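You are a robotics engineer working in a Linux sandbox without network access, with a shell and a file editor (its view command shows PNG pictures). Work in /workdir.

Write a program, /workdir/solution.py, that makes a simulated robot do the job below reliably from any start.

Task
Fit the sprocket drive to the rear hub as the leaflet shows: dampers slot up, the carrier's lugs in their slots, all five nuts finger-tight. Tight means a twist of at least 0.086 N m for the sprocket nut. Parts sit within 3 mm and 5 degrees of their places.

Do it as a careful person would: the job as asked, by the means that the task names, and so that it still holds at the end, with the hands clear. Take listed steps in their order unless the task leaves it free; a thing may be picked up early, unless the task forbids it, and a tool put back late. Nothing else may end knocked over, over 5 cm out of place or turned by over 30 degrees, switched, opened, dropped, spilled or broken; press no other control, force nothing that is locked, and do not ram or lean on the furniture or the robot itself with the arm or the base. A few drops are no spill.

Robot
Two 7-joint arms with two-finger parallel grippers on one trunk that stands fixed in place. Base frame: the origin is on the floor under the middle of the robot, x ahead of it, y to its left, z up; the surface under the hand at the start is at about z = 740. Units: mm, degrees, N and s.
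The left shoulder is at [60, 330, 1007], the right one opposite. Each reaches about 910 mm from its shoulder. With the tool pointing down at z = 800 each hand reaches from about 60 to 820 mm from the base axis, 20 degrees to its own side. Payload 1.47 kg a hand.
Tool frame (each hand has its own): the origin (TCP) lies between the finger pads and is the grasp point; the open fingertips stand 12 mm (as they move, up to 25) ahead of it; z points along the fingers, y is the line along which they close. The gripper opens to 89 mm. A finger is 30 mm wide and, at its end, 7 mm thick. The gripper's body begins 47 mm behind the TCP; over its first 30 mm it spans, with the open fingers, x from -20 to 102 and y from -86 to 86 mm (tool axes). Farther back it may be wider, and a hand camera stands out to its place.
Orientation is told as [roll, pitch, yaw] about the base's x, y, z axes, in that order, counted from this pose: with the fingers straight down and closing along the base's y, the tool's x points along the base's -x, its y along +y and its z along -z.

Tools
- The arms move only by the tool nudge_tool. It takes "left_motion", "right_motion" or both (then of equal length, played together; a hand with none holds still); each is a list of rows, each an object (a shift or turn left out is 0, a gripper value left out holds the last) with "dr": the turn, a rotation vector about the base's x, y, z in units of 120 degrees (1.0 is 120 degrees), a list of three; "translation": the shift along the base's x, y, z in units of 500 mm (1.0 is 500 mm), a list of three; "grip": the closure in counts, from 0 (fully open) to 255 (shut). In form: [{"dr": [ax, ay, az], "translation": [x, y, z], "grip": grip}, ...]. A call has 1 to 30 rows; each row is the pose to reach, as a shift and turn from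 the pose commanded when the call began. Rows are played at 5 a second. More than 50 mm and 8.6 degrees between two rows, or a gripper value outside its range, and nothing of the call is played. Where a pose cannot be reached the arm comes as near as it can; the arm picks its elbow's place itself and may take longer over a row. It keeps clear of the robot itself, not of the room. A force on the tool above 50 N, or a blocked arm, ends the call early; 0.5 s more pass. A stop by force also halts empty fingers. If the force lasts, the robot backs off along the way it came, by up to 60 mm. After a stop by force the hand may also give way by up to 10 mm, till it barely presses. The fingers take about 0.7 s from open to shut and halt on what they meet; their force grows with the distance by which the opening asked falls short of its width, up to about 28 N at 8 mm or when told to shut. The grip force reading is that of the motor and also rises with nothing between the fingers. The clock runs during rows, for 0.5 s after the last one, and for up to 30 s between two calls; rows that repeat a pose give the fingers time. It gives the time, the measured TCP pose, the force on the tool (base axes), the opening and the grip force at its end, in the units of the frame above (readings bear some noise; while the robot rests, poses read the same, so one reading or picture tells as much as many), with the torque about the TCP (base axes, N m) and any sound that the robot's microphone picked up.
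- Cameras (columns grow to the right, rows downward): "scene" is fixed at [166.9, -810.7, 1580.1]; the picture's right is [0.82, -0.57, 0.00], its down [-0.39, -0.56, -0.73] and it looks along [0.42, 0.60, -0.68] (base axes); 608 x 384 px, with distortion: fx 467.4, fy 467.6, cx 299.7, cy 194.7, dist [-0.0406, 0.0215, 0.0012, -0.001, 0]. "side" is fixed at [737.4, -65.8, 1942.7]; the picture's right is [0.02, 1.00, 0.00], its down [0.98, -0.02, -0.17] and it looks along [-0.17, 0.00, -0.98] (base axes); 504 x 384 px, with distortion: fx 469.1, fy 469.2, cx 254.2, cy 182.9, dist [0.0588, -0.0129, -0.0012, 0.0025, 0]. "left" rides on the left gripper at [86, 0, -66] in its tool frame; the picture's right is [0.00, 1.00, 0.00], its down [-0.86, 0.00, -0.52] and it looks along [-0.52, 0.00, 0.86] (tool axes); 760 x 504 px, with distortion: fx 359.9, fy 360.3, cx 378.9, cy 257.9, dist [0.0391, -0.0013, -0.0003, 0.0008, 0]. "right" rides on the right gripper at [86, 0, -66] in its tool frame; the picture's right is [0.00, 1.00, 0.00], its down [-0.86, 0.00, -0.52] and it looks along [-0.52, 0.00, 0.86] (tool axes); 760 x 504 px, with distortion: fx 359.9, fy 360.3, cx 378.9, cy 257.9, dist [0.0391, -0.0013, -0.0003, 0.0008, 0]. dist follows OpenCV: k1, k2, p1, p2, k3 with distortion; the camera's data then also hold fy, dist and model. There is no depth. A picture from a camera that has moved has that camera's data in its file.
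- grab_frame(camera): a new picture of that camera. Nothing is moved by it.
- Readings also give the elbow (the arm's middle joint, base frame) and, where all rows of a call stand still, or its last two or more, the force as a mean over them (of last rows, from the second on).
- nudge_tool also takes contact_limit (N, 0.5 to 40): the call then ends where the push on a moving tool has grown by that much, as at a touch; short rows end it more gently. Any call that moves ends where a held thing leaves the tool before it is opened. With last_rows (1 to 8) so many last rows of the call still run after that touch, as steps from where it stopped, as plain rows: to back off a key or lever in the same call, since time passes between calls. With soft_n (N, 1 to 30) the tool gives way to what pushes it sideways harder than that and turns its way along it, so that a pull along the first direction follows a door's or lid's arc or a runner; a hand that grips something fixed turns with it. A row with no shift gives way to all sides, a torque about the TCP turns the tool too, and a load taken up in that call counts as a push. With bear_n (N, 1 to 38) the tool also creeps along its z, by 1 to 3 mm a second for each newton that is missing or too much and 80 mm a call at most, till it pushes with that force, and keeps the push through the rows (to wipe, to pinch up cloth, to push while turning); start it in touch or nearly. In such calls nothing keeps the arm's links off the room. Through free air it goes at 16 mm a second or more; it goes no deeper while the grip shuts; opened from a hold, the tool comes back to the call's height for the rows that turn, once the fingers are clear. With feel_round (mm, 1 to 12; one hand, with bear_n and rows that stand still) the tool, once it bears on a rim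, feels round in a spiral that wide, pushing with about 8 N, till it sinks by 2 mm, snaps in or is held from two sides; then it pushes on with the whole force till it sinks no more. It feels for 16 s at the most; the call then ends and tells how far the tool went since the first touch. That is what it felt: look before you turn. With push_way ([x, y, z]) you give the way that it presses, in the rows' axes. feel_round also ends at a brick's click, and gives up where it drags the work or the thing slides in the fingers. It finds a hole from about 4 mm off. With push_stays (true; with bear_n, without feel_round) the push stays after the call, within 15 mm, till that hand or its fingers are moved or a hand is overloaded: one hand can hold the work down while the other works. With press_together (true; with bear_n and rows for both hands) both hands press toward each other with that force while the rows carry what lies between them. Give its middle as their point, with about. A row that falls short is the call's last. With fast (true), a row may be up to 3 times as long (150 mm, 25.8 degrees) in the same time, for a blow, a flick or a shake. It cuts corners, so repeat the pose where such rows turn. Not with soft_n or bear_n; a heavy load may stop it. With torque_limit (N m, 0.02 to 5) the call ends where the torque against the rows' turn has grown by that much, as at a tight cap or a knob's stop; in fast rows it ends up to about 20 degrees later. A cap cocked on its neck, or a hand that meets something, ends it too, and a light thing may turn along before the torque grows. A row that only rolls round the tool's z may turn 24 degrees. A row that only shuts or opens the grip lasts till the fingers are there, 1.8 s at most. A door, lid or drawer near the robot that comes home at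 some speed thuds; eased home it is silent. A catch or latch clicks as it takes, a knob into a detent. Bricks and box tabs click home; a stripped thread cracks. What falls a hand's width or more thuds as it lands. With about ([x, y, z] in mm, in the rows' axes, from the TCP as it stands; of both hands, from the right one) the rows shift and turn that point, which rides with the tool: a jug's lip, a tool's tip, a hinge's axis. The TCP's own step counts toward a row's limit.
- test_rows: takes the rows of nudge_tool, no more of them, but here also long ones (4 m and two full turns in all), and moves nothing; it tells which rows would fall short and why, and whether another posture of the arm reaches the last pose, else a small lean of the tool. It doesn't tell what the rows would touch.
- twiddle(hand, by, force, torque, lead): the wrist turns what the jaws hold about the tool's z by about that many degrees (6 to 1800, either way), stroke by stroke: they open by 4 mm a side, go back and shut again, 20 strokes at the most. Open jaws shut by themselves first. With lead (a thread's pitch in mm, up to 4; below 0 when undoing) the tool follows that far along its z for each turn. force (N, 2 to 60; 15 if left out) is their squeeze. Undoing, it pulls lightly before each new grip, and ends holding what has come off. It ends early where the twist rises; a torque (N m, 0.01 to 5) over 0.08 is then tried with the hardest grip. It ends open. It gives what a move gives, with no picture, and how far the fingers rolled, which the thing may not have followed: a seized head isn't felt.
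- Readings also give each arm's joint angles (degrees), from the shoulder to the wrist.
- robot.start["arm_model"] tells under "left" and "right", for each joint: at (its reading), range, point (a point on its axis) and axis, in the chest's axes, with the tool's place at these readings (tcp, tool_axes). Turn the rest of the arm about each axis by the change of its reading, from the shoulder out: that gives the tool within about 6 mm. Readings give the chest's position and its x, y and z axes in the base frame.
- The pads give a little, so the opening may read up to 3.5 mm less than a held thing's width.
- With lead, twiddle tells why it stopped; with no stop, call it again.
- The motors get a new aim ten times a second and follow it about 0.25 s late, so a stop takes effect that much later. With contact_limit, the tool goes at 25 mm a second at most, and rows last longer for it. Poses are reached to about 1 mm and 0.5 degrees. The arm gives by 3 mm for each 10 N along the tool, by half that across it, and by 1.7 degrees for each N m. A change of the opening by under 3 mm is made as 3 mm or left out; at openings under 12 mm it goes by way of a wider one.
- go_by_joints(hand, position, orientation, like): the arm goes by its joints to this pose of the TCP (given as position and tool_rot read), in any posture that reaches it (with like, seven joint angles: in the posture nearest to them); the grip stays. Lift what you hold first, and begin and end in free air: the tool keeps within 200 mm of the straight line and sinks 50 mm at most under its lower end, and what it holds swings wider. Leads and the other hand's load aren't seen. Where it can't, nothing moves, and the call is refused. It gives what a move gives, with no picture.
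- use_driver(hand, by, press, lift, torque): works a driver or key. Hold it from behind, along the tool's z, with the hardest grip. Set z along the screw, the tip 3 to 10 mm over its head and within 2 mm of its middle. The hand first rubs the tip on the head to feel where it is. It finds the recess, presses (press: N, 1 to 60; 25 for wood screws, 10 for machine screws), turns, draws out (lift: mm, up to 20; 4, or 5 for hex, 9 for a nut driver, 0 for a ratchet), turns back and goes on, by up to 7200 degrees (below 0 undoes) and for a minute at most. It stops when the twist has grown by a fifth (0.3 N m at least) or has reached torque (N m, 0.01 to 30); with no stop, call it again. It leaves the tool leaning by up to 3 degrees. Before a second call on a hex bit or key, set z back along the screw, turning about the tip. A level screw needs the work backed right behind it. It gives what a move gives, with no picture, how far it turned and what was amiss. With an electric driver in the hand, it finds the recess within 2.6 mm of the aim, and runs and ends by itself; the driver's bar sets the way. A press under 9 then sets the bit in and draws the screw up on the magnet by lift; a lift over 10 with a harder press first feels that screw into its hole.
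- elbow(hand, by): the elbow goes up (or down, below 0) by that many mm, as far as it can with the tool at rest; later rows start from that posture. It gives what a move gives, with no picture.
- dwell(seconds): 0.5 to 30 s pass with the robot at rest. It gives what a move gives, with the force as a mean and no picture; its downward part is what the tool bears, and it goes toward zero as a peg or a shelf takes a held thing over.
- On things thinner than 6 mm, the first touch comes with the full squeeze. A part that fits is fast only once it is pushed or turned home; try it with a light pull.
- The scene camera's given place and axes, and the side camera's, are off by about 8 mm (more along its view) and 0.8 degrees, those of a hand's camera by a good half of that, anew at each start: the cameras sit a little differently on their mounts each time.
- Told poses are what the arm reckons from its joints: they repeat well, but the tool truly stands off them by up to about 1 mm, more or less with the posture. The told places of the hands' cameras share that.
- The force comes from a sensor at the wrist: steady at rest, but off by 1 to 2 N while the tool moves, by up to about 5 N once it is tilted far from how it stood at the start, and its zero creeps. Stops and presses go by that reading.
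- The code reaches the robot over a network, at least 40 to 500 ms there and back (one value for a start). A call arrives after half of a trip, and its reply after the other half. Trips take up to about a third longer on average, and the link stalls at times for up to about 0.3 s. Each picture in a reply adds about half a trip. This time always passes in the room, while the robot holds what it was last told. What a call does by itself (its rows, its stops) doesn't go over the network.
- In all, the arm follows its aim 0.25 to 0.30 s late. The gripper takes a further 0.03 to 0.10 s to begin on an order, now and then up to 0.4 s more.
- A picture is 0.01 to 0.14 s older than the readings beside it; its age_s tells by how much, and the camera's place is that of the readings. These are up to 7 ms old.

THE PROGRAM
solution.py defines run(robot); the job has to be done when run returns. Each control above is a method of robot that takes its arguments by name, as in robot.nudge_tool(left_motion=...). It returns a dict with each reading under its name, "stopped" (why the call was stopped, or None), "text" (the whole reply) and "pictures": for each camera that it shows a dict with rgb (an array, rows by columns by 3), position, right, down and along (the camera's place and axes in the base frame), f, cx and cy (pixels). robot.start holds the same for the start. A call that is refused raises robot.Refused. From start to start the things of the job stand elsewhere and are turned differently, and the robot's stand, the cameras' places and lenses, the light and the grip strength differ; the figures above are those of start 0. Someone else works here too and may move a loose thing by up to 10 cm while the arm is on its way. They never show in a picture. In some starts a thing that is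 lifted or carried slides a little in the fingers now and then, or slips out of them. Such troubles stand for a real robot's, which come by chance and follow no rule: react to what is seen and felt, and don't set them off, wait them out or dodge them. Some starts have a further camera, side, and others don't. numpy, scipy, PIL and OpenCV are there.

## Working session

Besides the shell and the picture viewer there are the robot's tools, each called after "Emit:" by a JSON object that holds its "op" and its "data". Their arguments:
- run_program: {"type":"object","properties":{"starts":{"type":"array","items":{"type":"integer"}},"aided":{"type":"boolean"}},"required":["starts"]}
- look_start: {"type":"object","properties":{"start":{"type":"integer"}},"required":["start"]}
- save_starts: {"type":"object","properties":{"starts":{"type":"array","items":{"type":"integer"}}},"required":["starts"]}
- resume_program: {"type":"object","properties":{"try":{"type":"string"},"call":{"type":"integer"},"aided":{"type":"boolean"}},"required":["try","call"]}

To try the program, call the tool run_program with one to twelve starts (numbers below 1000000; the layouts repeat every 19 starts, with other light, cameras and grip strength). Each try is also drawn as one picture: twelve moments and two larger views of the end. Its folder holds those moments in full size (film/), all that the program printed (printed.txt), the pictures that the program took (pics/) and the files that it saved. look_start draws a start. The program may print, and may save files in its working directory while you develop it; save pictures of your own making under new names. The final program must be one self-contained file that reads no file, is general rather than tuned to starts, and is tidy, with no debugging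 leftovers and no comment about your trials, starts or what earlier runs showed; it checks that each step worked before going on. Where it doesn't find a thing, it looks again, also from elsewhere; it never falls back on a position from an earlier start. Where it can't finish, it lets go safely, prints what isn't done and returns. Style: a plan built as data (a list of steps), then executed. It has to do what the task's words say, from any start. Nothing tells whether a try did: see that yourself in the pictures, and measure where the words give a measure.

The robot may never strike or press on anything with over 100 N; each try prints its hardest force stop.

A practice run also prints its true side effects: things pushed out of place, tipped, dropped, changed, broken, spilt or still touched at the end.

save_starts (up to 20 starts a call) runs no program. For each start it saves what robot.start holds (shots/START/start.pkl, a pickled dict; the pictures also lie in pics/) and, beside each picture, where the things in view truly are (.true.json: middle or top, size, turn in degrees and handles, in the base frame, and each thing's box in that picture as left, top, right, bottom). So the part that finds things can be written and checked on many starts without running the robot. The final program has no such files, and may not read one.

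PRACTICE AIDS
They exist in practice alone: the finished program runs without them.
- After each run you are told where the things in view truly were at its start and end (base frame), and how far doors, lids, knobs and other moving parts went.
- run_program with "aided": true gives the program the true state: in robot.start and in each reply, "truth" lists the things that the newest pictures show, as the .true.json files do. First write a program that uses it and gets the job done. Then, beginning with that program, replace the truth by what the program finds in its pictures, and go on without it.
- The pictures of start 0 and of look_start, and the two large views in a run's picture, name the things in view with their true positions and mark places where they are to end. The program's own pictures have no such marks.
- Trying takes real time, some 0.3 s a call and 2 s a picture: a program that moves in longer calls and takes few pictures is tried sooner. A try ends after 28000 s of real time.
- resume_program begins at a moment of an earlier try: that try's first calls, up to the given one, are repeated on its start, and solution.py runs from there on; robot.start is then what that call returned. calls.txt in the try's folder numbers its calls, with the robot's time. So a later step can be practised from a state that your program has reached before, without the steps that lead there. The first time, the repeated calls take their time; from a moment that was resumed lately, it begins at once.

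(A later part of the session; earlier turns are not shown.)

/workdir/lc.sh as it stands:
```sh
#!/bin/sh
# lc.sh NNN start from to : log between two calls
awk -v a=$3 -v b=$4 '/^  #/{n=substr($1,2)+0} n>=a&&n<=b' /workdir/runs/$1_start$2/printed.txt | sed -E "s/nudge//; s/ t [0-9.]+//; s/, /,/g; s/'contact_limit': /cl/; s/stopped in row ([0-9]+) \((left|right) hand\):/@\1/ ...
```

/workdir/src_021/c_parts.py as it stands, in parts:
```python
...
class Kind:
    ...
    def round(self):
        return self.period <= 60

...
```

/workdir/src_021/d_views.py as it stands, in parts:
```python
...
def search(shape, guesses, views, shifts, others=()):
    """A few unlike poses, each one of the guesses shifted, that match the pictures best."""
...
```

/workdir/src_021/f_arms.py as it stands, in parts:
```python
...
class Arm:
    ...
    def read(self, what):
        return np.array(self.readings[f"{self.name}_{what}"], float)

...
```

View /workdir/runs/021_start98/film.png

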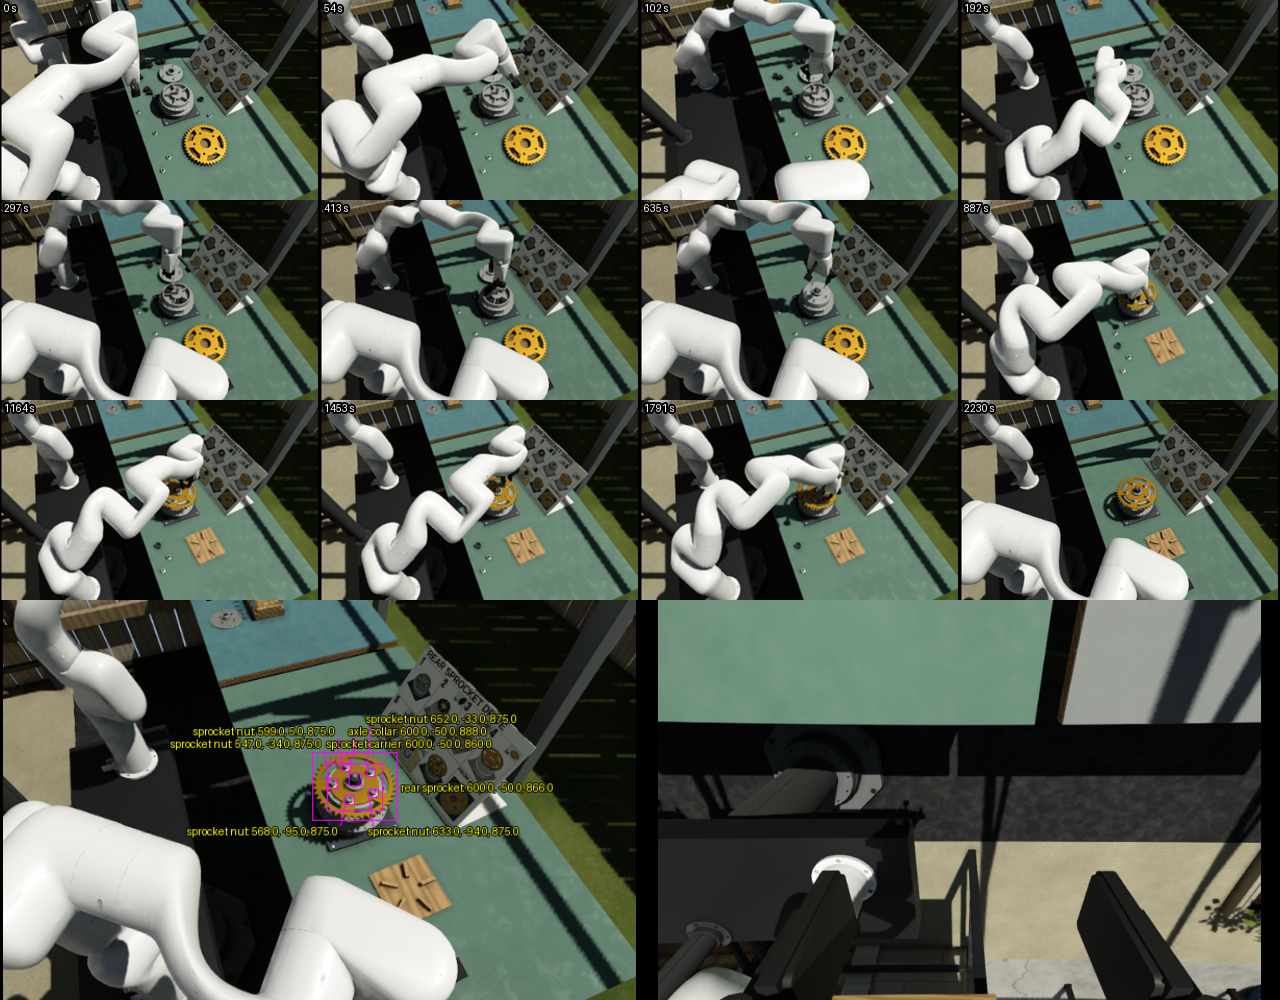

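```bash
cd /workdir && ./lc.sh 021 108 126 150 | cut -c1-230; echo ....; ./lc.sh 021 108 183 200 | cut -c1-230
```

```text
 #126 l [399.4,561.9,1101.0] 179.8 F [0.4,0.4,0.5] o 88.9 0.0 j 4 
 #127 l go_by {'position': [400.0,560.0,1100.0],'orientation': [0,0,180],'like': [-85,45,70,115,-45,70,0]} [399.8,559.8,1100.4] 179.9 F [0.4,-0.1,0.6] o 88.9 0.0 j -9 
 ~ move left damper [289.0,378.0,740.0] tilt 0 lean 0 w 31.7 -> [478.0,88.0,833.0] tilt 0 lean 0 cost 12
 #129 l [288.5,378.4,984.7] -120.5 F [0.5,0.3,0.7] o 48.6 0.0 j 78 
 #130 l [289.3,377.7,814.5] -120.5 F [0.3,0.1,0.6] o 48.6 0.1 j 98 
 #131 pic 28 left
 ~ take ['damper'] p28 [289.5,378.7,740.0] 149.2 d [0.5,1.1,0.0,-0.0,0.0,-0.1] fit 0.83
 #132 l {cl6} [289.7,379.1,796.3] -120.5 F [0.4,0.2,0.7] o 48.6 0.0 j 102 
 #133 l [289.7,379.1,796.4] -120.5 F [0.3,0.3,0.8] o 48.6 0.0 j 102 
 #134 l [289.1,378.5,841.4] -120.5 F [0.5,0.3,0.5] o 48.6 0.0 j 103 
Could not fit damper 2,slot up: the left hand did not arrive: out of reach.
STEP [] free the hand call 134
 #135 l [289.5,378.7,871.3] -120.5 F [0.4,0.3,0.5] o 48.6 0.1 j 104 
 #136 l [399.5,561.6,1099.7] 179.8 F [0.4,0.2,0.4] o 48.6 0.0 j 23 
 #137 l go_by {'position': [400.0,560.0,1100.0],'orientation': [0,0,180],'like': [-85,45,70,115,-45,70,0]} [399.6,560.3,1099.7] 179.9 F [0.3,0.0,0.6] o 48.6 0.0 j -9 
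STEP [3] fit damper 2,slot up call 137
 #139 l [414.7,520.5,984.8] 112.5 F [0.5,0.1,0.6] o 88.9 0.0 j -58 
 #140 pic 29 left
 ~ bench p29 gone [] new [('damper',[288.0,378.0,740.0],0,0.85)]
 ~ move left damper [416.0,519.0,740.0] tilt 0 lean 0 w 31.7 -> [422.0,88.0,833.0] tilt 0 lean 0 cost 9
 #142 l [415.9,520.2,985.0] 113.1 F [0.1,0.1,0.6] o 48.6 0.0 j -57 
 #143 l [416.2,520.2,814.9] 113.1 F [0.3,0.0,0.8] o 48.6 0.0 j -51 
 #144 pic 30 left
 ~ take ['damper'] p30 [416.4,519.9,740.0] -157.1 d [0.6,0.8,-0.0,-0.0,0.0,-0.2] fit 0.9
 #145 l {cl6} [417.3,520.7,779.5] 113.1 F [0.3,0.2,0.8] o 48.6 0.0 j -49 
 #146 l [416.6,521.3,779.6] 113.2 F [0.4,0.3,0.8] o 31.5 27.8 j -49 
 #147 l [416.2,520.8,794.2] 113.1 F [0.2,0.0,0.3] o 31.5 27.9 j -50 
 #148 l [421.6,89.1,905.5] 36.1 F [0.1,0.3,0.2] o 31.5 27.7 j -73 
 #149 pic 31 left
 ~ hover ['damper'] p31 [-0.3,0.8,40.5] 90.1 d [-0.3,0.0,0.9,0.2,-1.0,0.1] fit 0.76
 #150 l [421.9,88.9,902.0] 36.1 F [0.3,0.0,0.4] o 31.5 27.8 j -73 
....
 #183 l [288.5,378.5,814.4] -120.5 F [0.2,0.0,0.6] o 48.3 0.0 j 98 
 #184 pic 33 left
 ~ take ['damper'] p33 [289.4,378.7,740.0] 149.2 d [0.8,0.4,0.0,0.0,0.0,-0.1] fit 0.85
 #185 l {cl6} [289.0,379.2,801.2] -120.5 F [0.3,-0.1,0.6] o 48.3 0.2 j 101 
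 #186 l [289.0,379.2,801.3] -120.5 F [0.1,-0.1,0.7] o 48.3 0.0 j 101 
 #187 l [288.7,378.8,847.2] -120.6 F [0.1,0.1,0.3] o 48.3 0.2 j 103 
Could not fit damper 3,slot up: the left hand did not arrive: out of reach.
STEP [] free the hand call 187
 #188 l [288.6,379.1,876.6] -120.6 F [0.2,0.0,0.5] o 48.3 0.0 j 103 
 #189 l [399.0,562.0,1098.8] 179.7 F [0.3,0.0,0.4] o 48.3 0.1 j 22 
 #190 l go_by {'position': [400.0,560.0,1100.0],'orientation': [0,0,180],'like': [-85,45,70,115,-45,70,0]} [400.2,559.9,1100.2] 179.7 F [0.3,0.0,0.6] o 48.3 0.0 j -9 
STEP [4] fit damper 3,slot up call 190
 #192 l [328.7,494.2,985.0] 123.9 F [0.2,0.2,0.6] o 88.5 0.0 j -45 
 #193 pic 34 left
 ~ bench p34 gone [] new [('damper',[289.0,377.0,740.0],0,0.78)]
 ~ move left damper [331.0,495.0,740.0] tilt 0 lean 0 w 31.7 -> [478.0,88.0,833.0] tilt 0 lean 0 cost 8
 #195 l [329.1,495.8,985.0] 124.4 F [0.3,0.0,0.5] o 48.3 0.1 j -45 
 #196 l [328.6,494.9,814.1] 124.5 F [0.1,0.1,0.7] o 48.3 0.3 j -39 
 #197 pic 35 left
 ~ take ['damper'] p35 [331.1,495.4,740.0] 34.1 d [0.4,0.8,0.0,-0.0,-0.0,-0.1] fit 0.81
 #198 l {cl6} [330.0,496.1,779.6] 124.1 F [0.4,0.0,0.8] o 48.3 0.0 j -37 
 #199 l [329.9,496.0,779.5] 124.0 F [0.2,0.5,1.2] o 31.5 28.3 j -37 
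 #200 l [329.5,495.5,794.0] 124.1 F [0.4,0.0,0.2] o 31.5 27.6 j -38 
```

```bash
cd /workdir && ./lc.sh 021 98 400 440 | cut -c1-250 | grep -v " pic "; grep -n "~ measure" runs/021_start98/printed.txt | cut -c1-150
```

```text
 #400 r [439.0,-169.7,781.7] -55.9 F [-1.3,0.1,-0.2] o 17.2 28.3 j -99 
 #401 r [653.0,-33.3,916.5] -131.6 F [-1.3,0.2,0.0] o 17.2 28.0 j -20 
 ~ hover ['nut'] p63 [-0.2,0.4,27.6] 90.0 d [-0.5,0.4,-0.0,0.1,0.1,0.0] fit 0.61
 #403 r [653.3,-33.1,914.2] -131.6 F [-1.2,0.1,0.0] o 17.2 27.7 j -20 
 #404 r {cl4} [652.3,-32.9,906.8] -131.6 F [-1.3,0.0,0.4] o 17.2 28.1 j -20 @5 touch
 #405 r twidd {'by': 1800,'lead': 1.5,'torque': 0.14} [652.1,-32.5,902.9] 37.4 F [-1.0,-0.2,-0.1] o 26.4 0.1 j 161 fingers rolled: 1090.0 | strokes: 7
 #406 r twidd {'by': 1800,'lead': 1.5,'torque': 0.14} [652.1,-31.5,897.5] 100.5 F [-1.1,-0.4,-0.1] o 26.4 0.2 j 102 fingers rolled: 1029.0 | strokes: 8 | stopped: the twist at the wrist rose to the torque asked for
 #407 r [652.0,-31.9,937.6] 100.5 F [-1.1,-0.4,-0.1] o 26.4 0.0 j 102 
 #408 r [651.8,-32.0,985.6] 100.5 F [-1.0,-0.3,-0.1] o 26.4 0.1 j 103 
 #409 r [599.6,-50.3,984.6] 157.5 F [-1.1,-0.3,-0.3] o 88.8 0.0 j 49 
 #411 r [600.0,-50.1,984.7] -42.5 F [-1.3,-0.2,-0.1] o 88.8 0.0 j -103 
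 ~ measure ['nut'] p65 [652.0,-31.9,870.9] -19.3 d [-1.0,0.7,-7.9,0.6,0.3,22.4] fit 0.78
 #413 r [652.2,-31.9,985.4] -109.2 F [-1.1,-0.1,-0.4] o 28.0 0.0 j -41 
 #414 r [651.8,-32.4,913.7] -109.1 F [-1.0,-0.3,-0.4] o 28.0 0.0 j -40 
 #415 r {cl5} [652.3,-32.4,898.2] -109.1 F [-1.2,-0.2,-0.2] o 28.0 0.0 j -40 
 #416 r twidd {'by': 1800,'lead': 1.5,'torque': 0.14} [652.0,-31.9,898.1] -82.3 F [-1.4,0.0,0.0] o 30.4 0.1 j -65 fingers rolled: 30.0 | strokes: 2 | stopped: the twist at the wrist rose to the torque asked for
 #417 r [651.9,-31.7,937.9] -82.3 F [-1.3,-0.1,0.0] o 30.4 0.0 j -65 
 #418 r [651.8,-31.9,985.3] -82.3 F [-1.1,0.0,-0.1] o 30.4 0.1 j -66 
 #419 r [599.6,-49.8,985.1] -42.6 F [-1.4,0.2,-0.1] o 88.8 0.0 j -102 
 #421 r [599.6,-50.1,985.4] 157.6 F [-1.1,-0.1,-0.2] o 88.8 0.0 j 50 
 ~ measure ['nut'] p67 [652.1,-32.3,870.9] -19.9 d [0.2,-0.5,0.1,0.3,0.2,-0.5] fit 0.77
 #423 r [652.8,-33.2,985.3] -110.2 F [-1.2,-0.4,-0.2] o 28.0 0.0 j -39 
 #424 r [652.5,-33.1,913.6] -109.7 F [-1.2,0.0,-0.3] o 28.0 0.1 j -39 
 #425 r {cl5} [652.4,-32.9,898.1] -109.7 F [-1.2,-0.1,-0.1] o 28.0 0.0 j -39 
 #426 r twidd {'by': 1800,'lead': 1.5,'torque': 0.14} [652.1,-32.7,898.0] [-0.4,1.0,-82.1] F [-1.4,0.1,-0.2] o 30.4 0.1 j -65 fingers rolled: 30.0 | strokes: 2 | stopped: the twist at the wrist rose to the torque asked for
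 #427 r [652.5,-32.8,937.7] [-0.4,1.0,-82.1] F [-1.3,0.0,-0.2] o 30.4 0.0 j -65 
 #428 r [651.7,-33.0,984.7] [-0.4,1.0,-82.1] F [-1.4,0.0,-0.3] o 30.4 0.1 j -66 
 #429 r [600.0,-49.5,984.8] -42.5 F [-1.3,0.0,-0.2] o 88.8 0.1 j -102 
 #431 r [599.7,-49.6,985.3] 157.5 F [-1.3,0.1,0.0] o 88.8 0.0 j 50 
 ~ measure ['nut'] p69 [652.3,-32.5,870.9] 39.2 d [0.2,-0.1,-0.0,0.6,-0.7,59.1] fit 0.79
 #433 r [653.1,-33.1,984.4] [-1.0,0.4,-110.9] F [-1.5,0.0,0.0] o 28.0 0.0 j -38 
 #434 r [652.6,-32.3,914.0] [-1.0,0.4,-110.9] F [-1.3,-0.1,-0.1] o 28.0 0.0 j -37 
 #435 r {cl5} [653.5,-32.8,899.0] [-1.0,0.5,-110.9] F [-1.1,-0.3,0.5] o 28.0 0.0 j -37 
 #436 r twidd {'by': 1800,'lead': 1.5,'torque': 0.14} [652.7,-32.7,897.8] -82.2 F [-1.4,-0.1,0.1] o 30.4 0.1 j -64 fingers rolled: 30.0 | strokes: 2 | stopped: the twist at the wrist rose to the torque asked for
 #437 r [652.8,-32.9,937.2] -82.2 F [-1.4,-0.1,-0.1] o 30.4 0.0 j -64 
Could not screw on nut 2: the nut does not run down its stud.
STEP [] free the hand call 437
 #438 r [652.8,-33.0,968.3] -82.2 F [-1.3,0.0,0.0] o 30.4 0.0 j -65 
 #439 r [400.5,-558.9,1100.0] -179.9 F [-1.2,0.0,-0.2] o 30.4 0.0 j -32 
 #440 r go_by {'position': [400.0,-560.0,1100.0],'orientation': [0,0,180],'like': [-85,45,70,115,-45,70,0]} [400.2,-560.0,1100.3] -179.9 F [-1.2,-0.1,-0.2] o 30.4 0.1 j -37 
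STEP [10] screw on nut 2 call 440
341:  ~ measure ['carrier'] p46 [600.1, -49.7, 838.0] -161.9 d [0.2, 0.2, -1.2, 0.0, 0.1, 0.0] fit 0.76
367:  ~ measure ['sprocket'] p51 [594.4, -42.2, 880.2] 54.3 d [-0.9, 1.1, 1.4, -0.4, -0.2, 0.2] fit 0.87
381:  ~ measure ['sprocket'] p53 [600.5, -49.0, 863.3] 54.1 d [0.6, 0.8, 1.5, -0.0, -0.1, -0.0] fit 0.85
406:  ~ measure ['nut'] p58 [568.8, -94.8, 870.8] 44.5 d [0.8, -0.4, -8.0, -0.1, 0.6, 20.3] fit 0.86
417:  ~ measure ['nut'] p60 [568.2, -94.3, 870.4] 42.4 d [-0.6, 0.5, -0.4, 0.0, 0.2, -2.1] fit 0.85
442:  ~ measure ['nut'] p65 [652.0, -31.9, 870.9] -19.3 d [-1.0, 0.7, -7.9, 0.6, 0.3, 22.4] fit 0.78
453:  ~ measure ['nut'] p67 [652.1, -32.3, 870.9] -19.9 d [0.2, -0.5, 0.1, 0.3, 0.2, -0.5] fit 0.77
464:  ~ measure ['nut'] p69 [652.3, -32.5, 870.9] 39.2 d [0.2, -0.1, -0.0, 0.6, -0.7, 59.1] fit 0.79
480:  ~ measure ['nut'] p71 [652.7, -32.6, 871.0] 99.0 d [0.4, -0.1, 0.0, 1.0, -0.6, 59.8] fit 0.78
491:  ~ measure ['nut'] p73 [652.0, -32.6, 870.9] 159.2 d [-0.7, -0.0, -0.0, 1.0, -1.2, 60.2] fit 0.79
502:  ~ measure ['nut'] p75 [652.4, -32.6, 870.8] -140.8 d [0.3, -0.0, -0.1, 0.9, -1.1, 60.0] fit 0.79
518:  ~ measure ['nut'] p77 [652.5, -32.6, 871.1] -81.5 d [0.1, 0.1, 0.3, 0.8, -0.8, 59.3] fit 0.77
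529:  ~ measure ['nut'] p79 [652.5, -32.5, 871.1] -21.8 d [0.1, 0.0, 0.0, 1.2, -1.0, 59.7] fit 0.77
540:  ~ measure ['nut'] p81 [652.6, -32.6, 870.9] -21.0 d [0.1, -0.1, -0.2, 0.0, -0.2, 0.8] fit 0.77
556:  ~ measure ['nut'] p83 [652.8, -32.7, 870.8] -21.8 d [0.2, -0.1, -0.1, -0.3, 0.1, -0.8] fit 0.77
567:  ~ measure ['nut'] p85 [652.9, -32.9, 870.5] -21.6 d [0.2, -0.2, -0.4, 0.1, -0.2, 0.3] fit 0.77
593:  ~ measure ['nut'] p90 [547.4, -33.1, 870.6] 161.0 d [-1.2, 0.1, -8.2, -0.3, 0.2, -1.0] fit 0.86
618:  ~ measure ['nut'] p95 [632.8, -93.9, 870.7] 83.5 d [-0.4, 0.1, -8.1, -0.2, 0.6, -13.3] fit 0.79
643:  ~ measure ['nut'] p100 [598.9, 5.2, 870.6] 49.5 d [-0.8, 0.2, -8.2, 0.4, 0.1, 18.7] fit 0.85
704:  ~ measure ['collar'] p105 [600.3, -49.6, 880.2] 78.1 d [0.4, 0.3, 1.4, 0.6, 0.7, 0.0] fit 0.72
```

```bash
cd /workdir && grep -nE "~ move|test |Could|STEP \[[0-9]" runs/021_start108/printed.txt | cut -c1-200 | sed -n 1,50p; ./lc.sh 021 108 236 241 | cut -c1-200;  ./lc.sh 021 108 318 324 | cut -c1-200; ./lc.sh 021 108 354 370 | cut -c1-200; sed -n 128,135p runs/021_start108/calls.txt | cut -c1-300
```

```text
1:STEP [0] find the hub and the parts call 0 t 0.0
57:STEP [1] move small parts away from the hub call 52 t 103.8
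60:  ~ move left nut [500.0, -89.0, 740.0] tilt 0 lean 0 w 19.6 -> [310.0, -150.0, 740.0] tilt 0 lean 0 cost 17
75:  ~ move left nut [293.0, 90.0, 740.0] tilt 0 lean 0 w 19.6 -> [340.0, 270.0, 740.0] tilt 0 lean 0 cost 16
87:STEP [2] fit damper 1, slot up call 81 t 161.6
91:  ~ move left damper [322.0, 199.0, 740.0] tilt 0 lean 0 w 31.7 -> [405.0, 35.0, 833.0] tilt 0 lean 0 cost 8
126:STEP [3] fit damper 2, slot up call 118 t 210.5
127:  #119 test left hand would fall short: row 3 (row 3: the arm would meet the robot's body; short by 19.0 mm and 0.0 degrees; another posture of the arm reaches the last pos
132:  #125 test left hand would fall short: row 2 (row 2: the arm would meet the robot's body; short by 21.0 mm and 0.0 degrees; another posture of the arm reaches the last pos
135:  ~ move left damper [289.0, 378.0, 740.0] tilt 0 lean 0 w 31.7 -> [478.0, 88.0, 833.0] tilt 0 lean 0 cost 12
143:Could not fit damper 2, slot up: the left hand did not arrive: out of reach.
148:STEP [3] fit damper 2, slot up call 137 t 242.4
152:  ~ move left damper [416.0, 519.0, 740.0] tilt 0 lean 0 w 31.7 -> [422.0, 88.0, 833.0] tilt 0 lean 0 cost 9
187:STEP [4] fit damper 3, slot up call 173 t 290.4
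191:  #178 test left hand would fall short: row 2 (row 2: the arm would meet the robot's body; short by 21.0 mm and 0.0 degrees; another posture of the arm reaches the last pos
194:  ~ move left damper [289.0, 378.0, 740.0] tilt 0 lean 0 w 31.7 -> [478.0, 88.0, 833.0] tilt 0 lean 0 cost 12
202:Could not fit damper 3, slot up: the left hand did not arrive: out of reach.
207:STEP [4] fit damper 3, slot up call 190 t 318.1
211:  ~ move left damper [331.0, 495.0, 740.0] tilt 0 lean 0 w 31.7 -> [478.0, 88.0, 833.0] tilt 0 lean 0 cost 8
246:STEP [5] fit damper 4, slot up call 226 t 366.6
251:  #232 test left hand would fall short: row 2 (row 2: the arm would meet the robot's body; short by 21.0 mm and 0.0 degrees; another posture of the arm reaches the last pos
254:  ~ move left damper [289.0, 378.0, 740.0] tilt 0 lean 0 w 31.7 -> [495.0, 35.0, 833.0] tilt 0 lean 0 cost 13
262:Could not fit damper 4, slot up: the left hand did not arrive: out of reach.
267:STEP [5] fit damper 4, slot up call 244 t 397.2
270:  ~ move left damper [561.0, 476.0, 740.0] tilt 0 lean 0 w 31.7 -> [450.0, 2.0, 833.0] tilt 0 lean 0 cost 10
306:STEP [6] fit damper 5, slot up call 281 t 448.9
336:Could not fit damper 5, slot up: no damper lay where a hand can take it.
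341:STEP [6] fit damper 5, slot up call 312 t 494.4
342:  #313 test left hand would fall short: row 3 (row 3: the arm would meet the robot's body; short by 21.0 mm and 0.0 degrees; another posture of the arm reaches the last pos
343:  #314 test left hand would fall short: row 3 (row 3: the arm would meet the robot's body; short by 21.0 mm and 0.0 degrees; another posture of the arm reaches the last pos
346:  ~ move left damper [289.0, 379.0, 740.0] tilt 0 lean 0 w 31.7 -> [495.0, 35.0, 833.0] tilt 0 lean 0 cost 13
354:Could not fit damper 5, slot up: the left hand did not arrive: out of reach.
359:STEP [6] fit damper 5, slot up call 327 t 516.5
387:Could not fit damper 5, slot up: no damper lay where a hand can take it.
392:STEP [6] fit damper 5, slot up call 356 t 559.2
393:  #357 test left hand would fall short: row 3 (row 3: the arm would meet the robot's body; short by 21.0 mm and 0.0 degrees; another posture of the arm reaches the last pos
394:  #358 test left hand would fall short: row 3 (row 3: the arm would meet the robot's body; short by 21.0 mm and 0.0 degrees; another posture of the arm reaches the last pos
397:  #362 test left hand would fall short: row 3 (row 3: the arm would meet the robot's body; short by 8.0 mm and 0.0 degrees; another posture of the arm reaches the last pose
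400:  #365 test left hand would fall short: row 3 (row 3: the arm would meet the robot's body; short by 21.0 mm and 0.0 degrees; another posture of the arm reaches the last pos
401:  #366 test left hand would fall short: row 3 (row 3: the arm would meet the robot's body; short by 21.0 mm and 0.0 degrees; another posture of the arm reaches the last pos
402:  ~ move left damper [289.0, 379.0, 740.0] tilt 0 lean 6 w 67 -> [460.0, 450.0, 740.0] tilt 0 lean 6 cost 17
417:  ~ move left damper [459.0, 448.0, 740.0] tilt 0 lean 0 w 31.7 -> [495.0, 35.0, 833.0] tilt 0 lean 0 cost 9
453:STEP [7] set the carrier's lugs into the slots call 415 t 635.4
457:  ~ move left carrier [455.0, 318.0, 740.0] tilt 0 lean 0 w 50 -> [450.0, 50.0, 839.0] tilt 0 lean 0 cost 8
482:STEP [8] lower the sprocket over the studs call 441 t 676.2
487:  ~ move right sprocket [498.0, -255.0, 758.0] tilt 0 lean 0 w 37.2 -> [450.0, 50.0, 880.0] tilt 0 lean 0 cost 9
522:STEP [9] screw on nut 1 call 477 t 747.4
529:  ~ move right nut [372.0, -106.0, 740.0] tilt 0 lean 0 w 19.6 -> [417.0, 5.0, 880.0] tilt 0 lean 0 cost 12
552:STEP [10] screw on nut 2 call 504 t 942.0
555:  ~ move right nut [308.0, -150.0, 740.0] tilt 0 lean 0 w 19.6 -> [502.0, 66.0, 880.0] tilt 0 lean 0 cost 8
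 #236 l [288.8,378.0,985.1] -120.7 F [0.6,0.2,0.5] o 47.6 0.0 j 78 
 #237 l [288.4,377.5,814.6] -120.6 F [0.5,0.1,0.7] o 47.6 0.1 j 99 
 #238 pic 38 left
 ~ take ['damper'] p38 [289.2,378.7,740.0] 149.3 d [0.6,1.0,0.0,-0.0,0.0,0.1] fit 0.89
 #239 l {cl6} [288.4,378.3,796.8] -120.7 F [0.5,-0.2,0.6] o 47.6 0.0 j 102 
 #240 l [288.6,378.4,796.9] -120.7 F [0.3,-0.1,0.4] o 47.6 0.1 j 102 
 #241 l [288.7,378.1,842.0] -120.7 F [0.4,0.2,0.4] o 47.6 0.1 j 103 
Could not fit damper 4,slot up: the left hand did not arrive: out of reach.
STEP [] free the hand call 241
 #319 l [288.9,378.7,984.8] -120.6 F [0.0,0.0,0.4] o 48.3 0.0 j 77 
 #320 l [288.9,379.1,814.8] -120.7 F [0.1,-0.2,0.6] o 48.3 0.0 j 98 
 #321 pic 55 left
 ~ take ['damper'] p55 [289.5,378.7,740.0] 149.3 d [0.5,0.2,0.0,-0.0,0.0,-0.1] fit 0.84
 #322 l {cl6} [289.3,379.6,797.3] -120.8 F [0.3,-0.2,0.5] o 48.3 0.1 j 102 
 #323 l [289.2,379.6,797.3] -120.8 F [0.2,-0.2,0.6] o 48.3 0.0 j 102 
 #324 l [289.1,379.5,841.7] -120.8 F [0.4,-0.2,0.1] o 48.3 0.1 j 103 
Could not fit damper 5,slot up: the left hand did not arrive: out of reach.
STEP [] free the hand call 324
 #354 r [360.0,-60.8,1130.2] 179.8 F [-0.2,-0.8,0.2] o 88.9 0.0 j 26 
 #355 r [400.2,-560.6,1099.9] 179.9 F [0.0,-0.3,0.3] o 88.9 0.1 j -33 
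 #356 r go_by {'position': [400.0,-560.0,1100.0],'orientation': [0,0,180],'like': [-85,45,70,115,-45,70,0]} [399.9,-560.2,1099.7] 179.8 F [-0.1,-0.5,0.4] o 88.9 0.1 j -36 
STEP [6] fit damper 5,slot up call 356
 #357 test left hand would fall short: row 3 (row 3: the arm would meet the robot's body; short by 21.0 mm and 0.0 degrees; another posture of the arm reaches the last pos
 #358 test left hand would fall short: row 3 (row 3: the arm would meet the robot's body; short by 21.0 mm and 0.0 degrees; another posture of the arm reaches the last pos
 #360 l [284.1,381.2,985.4] 149.8 F [0.5,-0.1,0.5] o 88.5 0.1 j 2 
 #361 pic 68 left
 #362 test left hand would fall short: row 3 (row 3: the arm would meet the robot's body; short by 8.0 mm and 0.0 degrees; another posture of the arm reaches the last pose
 #363 l [399.2,561.6,1100.8] 179.8 F [0.2,-0.3,0.6] o 88.5 0.1 j 2 
 #364 l go_by {'position': [400.0,560.0,1100.0],'orientation': [0,0,180],'like': [-85,45,70,115,-45,70,0]} [400.2,560.5,1100.1] 179.9 F [0.5,0.0,0.4] o 88.5 0.0 j 1 
 #365 test left hand would fall short: row 3 (row 3: the arm would meet the robot's body; short by 21.0 mm and 0.0 degrees; another posture of the arm reaches the last pos
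 #366 test left hand would fall short: row 3 (row 3: the arm would meet the robot's body; short by 21.0 mm and 0.0 degrees; another posture of the arm reaches the last pos
 ~ move left damper [289.0,379.0,740.0] tilt 0 lean 6 w 67 -> [460.0,450.0,740.0] tilt 0 lean 6 cost 17
 #368 l [284.3,381.1,985.0] [0.1,-6.1,149.6] F [0.4,0.1,0.5] o 82.2 0.1 j 2 
 #369 l [284.5,381.5,798.0] [0.0,-6.2,149.7] F [0.5,-0.1,0.4] o 82.2 0.0 j 7 
 #370 pic 69 left
 ~ take ['damper'] p69 [289.7,379.6,740.0] 149.5 d [0.8,0.9,0.0,0.0,0.0,0.0] fit 0.69
128 224.9 s test_rows
129 228.1 s nudge_tool
130 230.6 s nudge_tool
131 230.6 s grab_frame
132 232.8 s nudge_tool
133 233.6 s nudge_tool
134 235.6 s nudge_tool
135 237.9 s nudge_tool
```

```bash
cd /workdir && cat > dev/zs.py <<'E'
import re,glob,sys
import numpy as np
for d in sorted(sum((glob.glob('/workdir/runs/%s_start*'%r) for r in sys.argv[1:]),[])):
    t=open(d+'/printed.txt').read()
    hubs=[eval(x) for x in re.findall(r"~ mount .* hub (\[.*?\])",t)]
    m=lambda k:[(eval(a),float(f)) for a,f in re.findall(r"~ measure \['%s'\] p\d+ (\[.*?\]).*fit (\S+)"%k,t)]
    hz=hubs[0][2]
    g=lambda k,o:[round(p[2]-hz-o,1) for p,f in m(k)]
    n=g('nut',15.0) or [0]
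    print(d[-12:],'hz',round(hz,1),'l-r',round(hubs[1][2]-hz,1),'car',g('carrier',-15.8),'spr',g('sprocket',8)[-1:],'nut',min(n),max(n),len(n),'col',g('collar',25),'fits',[min([f for p,f in m(k)] or [0]) for k in('carrier','sprocket','nut','collar')])
E
python3 dev/zs.py 019 021
```

```text
/019_start38 hz 854.5 l-r 0.7 car [-0.5] spr [0.2] nut -0.0 0.4 5 col [-0.0] fits [0.81, 0.86, 0.8, 0.71]
/019_start42 hz 854.8 l-r -0.2 car [-0.7] spr [-0.2] nut -0.2 0.3 5 col [-1.2] fits [0.83, 0.82, 0.73, 0.71]
/019_start46 hz 855.5 l-r -0.6 car [-0.3] spr [-0.2] nut -0.7 -0.2 5 col [-1.1] fits [0.85, 0.86, 0.83, 0.88]
/019_start49 hz 854.3 l-r 0.9 car [0.6] spr [0.7] nut 0.0 0.9 5 col [0.6] fits [0.76, 0.89, 0.81, 0.91]
/019_start53 hz 854.9 l-r -0.2 car [-0.1] spr [-0.5] nut -0.6 -0.1 5 col [-0.3] fits [0.87, 0.84, 0.82, 0.84]
/019_start54 hz 854.8 l-r 0.3 car [-0.3] spr [-1.3] nut -1.6 -0.6 5 col [-0.4] fits [0.87, 0.79, 0.73, 0.88]
021_start100 hz 855.0 l-r -0.3 car [-0.7] spr [0.1] nut -0.3 -0.1 5 col [-0.8] fits [0.88, 0.84, 0.87, 0.8]
021_start101 hz 854.6 l-r -0.3 car [-0.4] spr [-0.3] nut -0.9 0.2 5 col [-0.7] fits [0.81, 0.8, 0.73, 0.82]
021_start102 hz 854.1 l-r 0.2 car [0.1] spr [-0.2] nut 0.5 0.8 5 col [-0.3] fits [0.78, 0.81, 0.79, 0.78]
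021_start104 hz 855.6 l-r -0.7 car [-1.2] spr [0.0] nut -0.9 0.2 5 col [-0.9] fits [0.76, 0.85, 0.74, 0.88]
021_start105 hz 854.3 l-r 0.2 car [0.3] spr [0.2] nut 0.3 0.7 5 col [0.1] fits [0.81, 0.84, 0.75, 0.84]
021_start107 hz 854.8 l-r 0.6 car [-1.2] spr [0.1] nut -0.1 0.4 5 col [-0.7] fits [0.87, 0.84, 0.8, 0.85]
021_start108 hz 854.9 l-r 0.4 car [0.0] spr [0.1] nut -0.2 2.0 6 col [0.0] fits [0.86, 0.84, 0.79, 0.71]
021_start109 hz 855.0 l-r 0.0 car [-0.4] spr [-0.1] nut -0.2 0.4 5 col [-0.3] fits [0.89, 0.82, 0.77, 0.9]
021_start112 hz 854.8 l-r 0.2 car [0.1] spr [0.2] nut -0.1 0.7 5 col [-0.0] fits [0.81, 0.82, 0.71, 0.84]
/021_start96 hz 854.7 l-r 0.1 car [-0.2] spr [0.1] nut -0.2 0.5 5 col [-0.1] fits [0.82, 0.82, 0.74, 0.82]
/021_start97 hz 854.8 l-r 0.4 car [0.2] spr [0.2] nut -0.5 0.4 5 col [0.0] fits [0.76, 0.86, 0.74, 0.88]
/021_start98 hz 854.9 l-r -1.1 car [-1.1] spr [0.4] nut 0.5 1.2 16 col [0.3] fits [0.76, 0.85, 0.77, 0.72]
```

```bash
cd /workdir && cat > dev/near.py <<'E'
import re,glob,sys,math
for d in sorted(sum((glob.glob('/workdir/runs/%s_start*'%r) for r in sys.argv[1:]),[])):
    L=open(d+'/printed.txt').read().split('\n'); tests=[]
    for i,l in enumerate(L):
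        m=re.search(r'test .*\(row \d+: (.*?); short by (\S+) mm',l)
        if m: tests.append(m.group(1)[-9:]+' '+m.group(2))
        m=re.search(r'~ move (\w+) (\w+) (\[.*?\]) tilt (\d+) lean (\d+) w (\S+) -> (\[.*?\])',l)
        if m:
            p=eval(m.group(3)); s=1 if m.group(1)=='left' else -1
            r=math.hypot(p[0]-60,p[1]-330*s)
            if r<262 or tests:
                t=[x for x in L[i:i+9] if "'contact_limit': 6" in x]
                q=re.search(r"\} t \S+ (\[.*?\]) (\[.*?\]).* j (\S+)",t[0]).groups() if t else None
                print(d[-12:],m.group(1)[0],m.group(2),p[:2],'r',round(r),'lean',m.group(5),'goalz',eval(m.group(7))[2],q and (eval(q[0])[2],eval(q[1])[2],q[2]),tests)
            tests=[]
E
python3 dev/near.py 018 019 020 021 | cut -c1-220
```

```text
/019_start42 r nut [298.0, -413.0] r 252 lean 0 goalz 879.0 (767.4, -169.1, '-18') []
/019_start46 r nut [282.0, -269.0] r 230 lean 0 goalz 880.0 (767.0, -144.1, '-42') []
/019_start46 l collar [287.0, 299.0] r 229 lean 0 goalz 880.0 (768.4, 90.0, '-85') []
/019_start49 l damper [309.0, 315.0] r 249 lean 0 goalz 833.0 None []
/019_start53 r nut [273.0, -382.0] r 219 lean 0 goalz 880.0 (767.4, -134.6, '-38') []
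/019_start54 r nut [284.0, -270.0] r 232 lean 0 goalz 879.0 (766.6, -143.3, '-38') []
/020_start62 l damper [304.0, 307.0] r 245 lean 0 goalz 833.0 (779.3, 96.1, '-89') []
/020_start63 l damper [290.0, 279.0] r 236 lean 0 goalz 833.0 None []
/020_start63 l damper [280.0, 389.0] r 228 lean 22 goalz 761.0 (765.8, -175.7, '-11') []
/020_start63 l damper [279.0, 422.0] r 238 lean 37 goalz 757.0 (769.4, -89.6, '22') []
/020_start63 r damper [280.0, -314.0] r 221 lean 22 goalz 744.0 (773.0, -90.6, '-58') []
/020_start66 l damper [275.0, 399.0] r 226 lean 9 goalz 740.0 (768.0, 169.2, '28') []
021_start100 l damper [305.0, 307.0] r 246 lean 0 goalz 833.0 (779.5, 95.3, '-87') []
021_start101 l damper [289.0, 279.0] r 235 lean 0 goalz 833.0 None []
021_start101 l nut [280.0, 209.0] r 251 lean 0 goalz 879.0 (767.5, 43.7, '-108') []
021_start104 l damper [277.0, 400.0] r 228 lean 9 goalz 740.0 (767.8, 168.7, '27') []
021_start104 l collar [268.0, 254.0] r 221 lean 0 goalz 879.0 (768.1, 120.2, '-57') []
021_start107 l nut [310.0, 301.0] r 252 lean 0 goalz 879.0 (767.5, 151.5, '3') []
021_start108 l damper [289.0, 378.0] r 234 lean 0 goalz 833.0 (796.3, -120.5, '102') ["ot's body 19.0", "ot's body 21.0"]
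021_start108 l damper [289.0, 378.0] r 234 lean 0 goalz 833.0 (801.2, -120.5, '101') ["ot's body 21.0"]
021_start108 l damper [289.0, 378.0] r 234 lean 0 goalz 833.0 (796.8, -120.7, '102') ["ot's body 21.0"]
021_start108 l damper [289.0, 379.0] r 234 lean 0 goalz 833.0 (797.3, -120.8, '102') ["ot's body 21.0", "ot's body 21.0"]
021_start108 l damper [289.0, 379.0] r 234 lean 6 goalz 740.0 (763.3, 149.7, '9') ["ot's body 21.0", "ot's body 21.0", "ot's body 8.0", "ot's body 21.0", "ot's body 21.0"]
021_start108 r nut [250.0, -205.0] r 227 lean 0 goalz 880.0 (766.8, -138.0, '-29') []
021_start112 l damper [294.0, 291.0] r 237 lean 0 goalz 833.0 (779.0, -159.5, '11') []
021_start112 l damper [258.0, 396.0] r 209 lean 0 goalz 833.0 (779.3, -91.4, '54') []
021_start112 l collar [278.0, 194.0] r 257 lean 0 goalz 880.0 (768.5, -0.1, '-156') []
/021_start96 r nut [316.0, -330.0] r 256 lean 0 goalz 879.0 (767.2, -141.7, '-44') []
```

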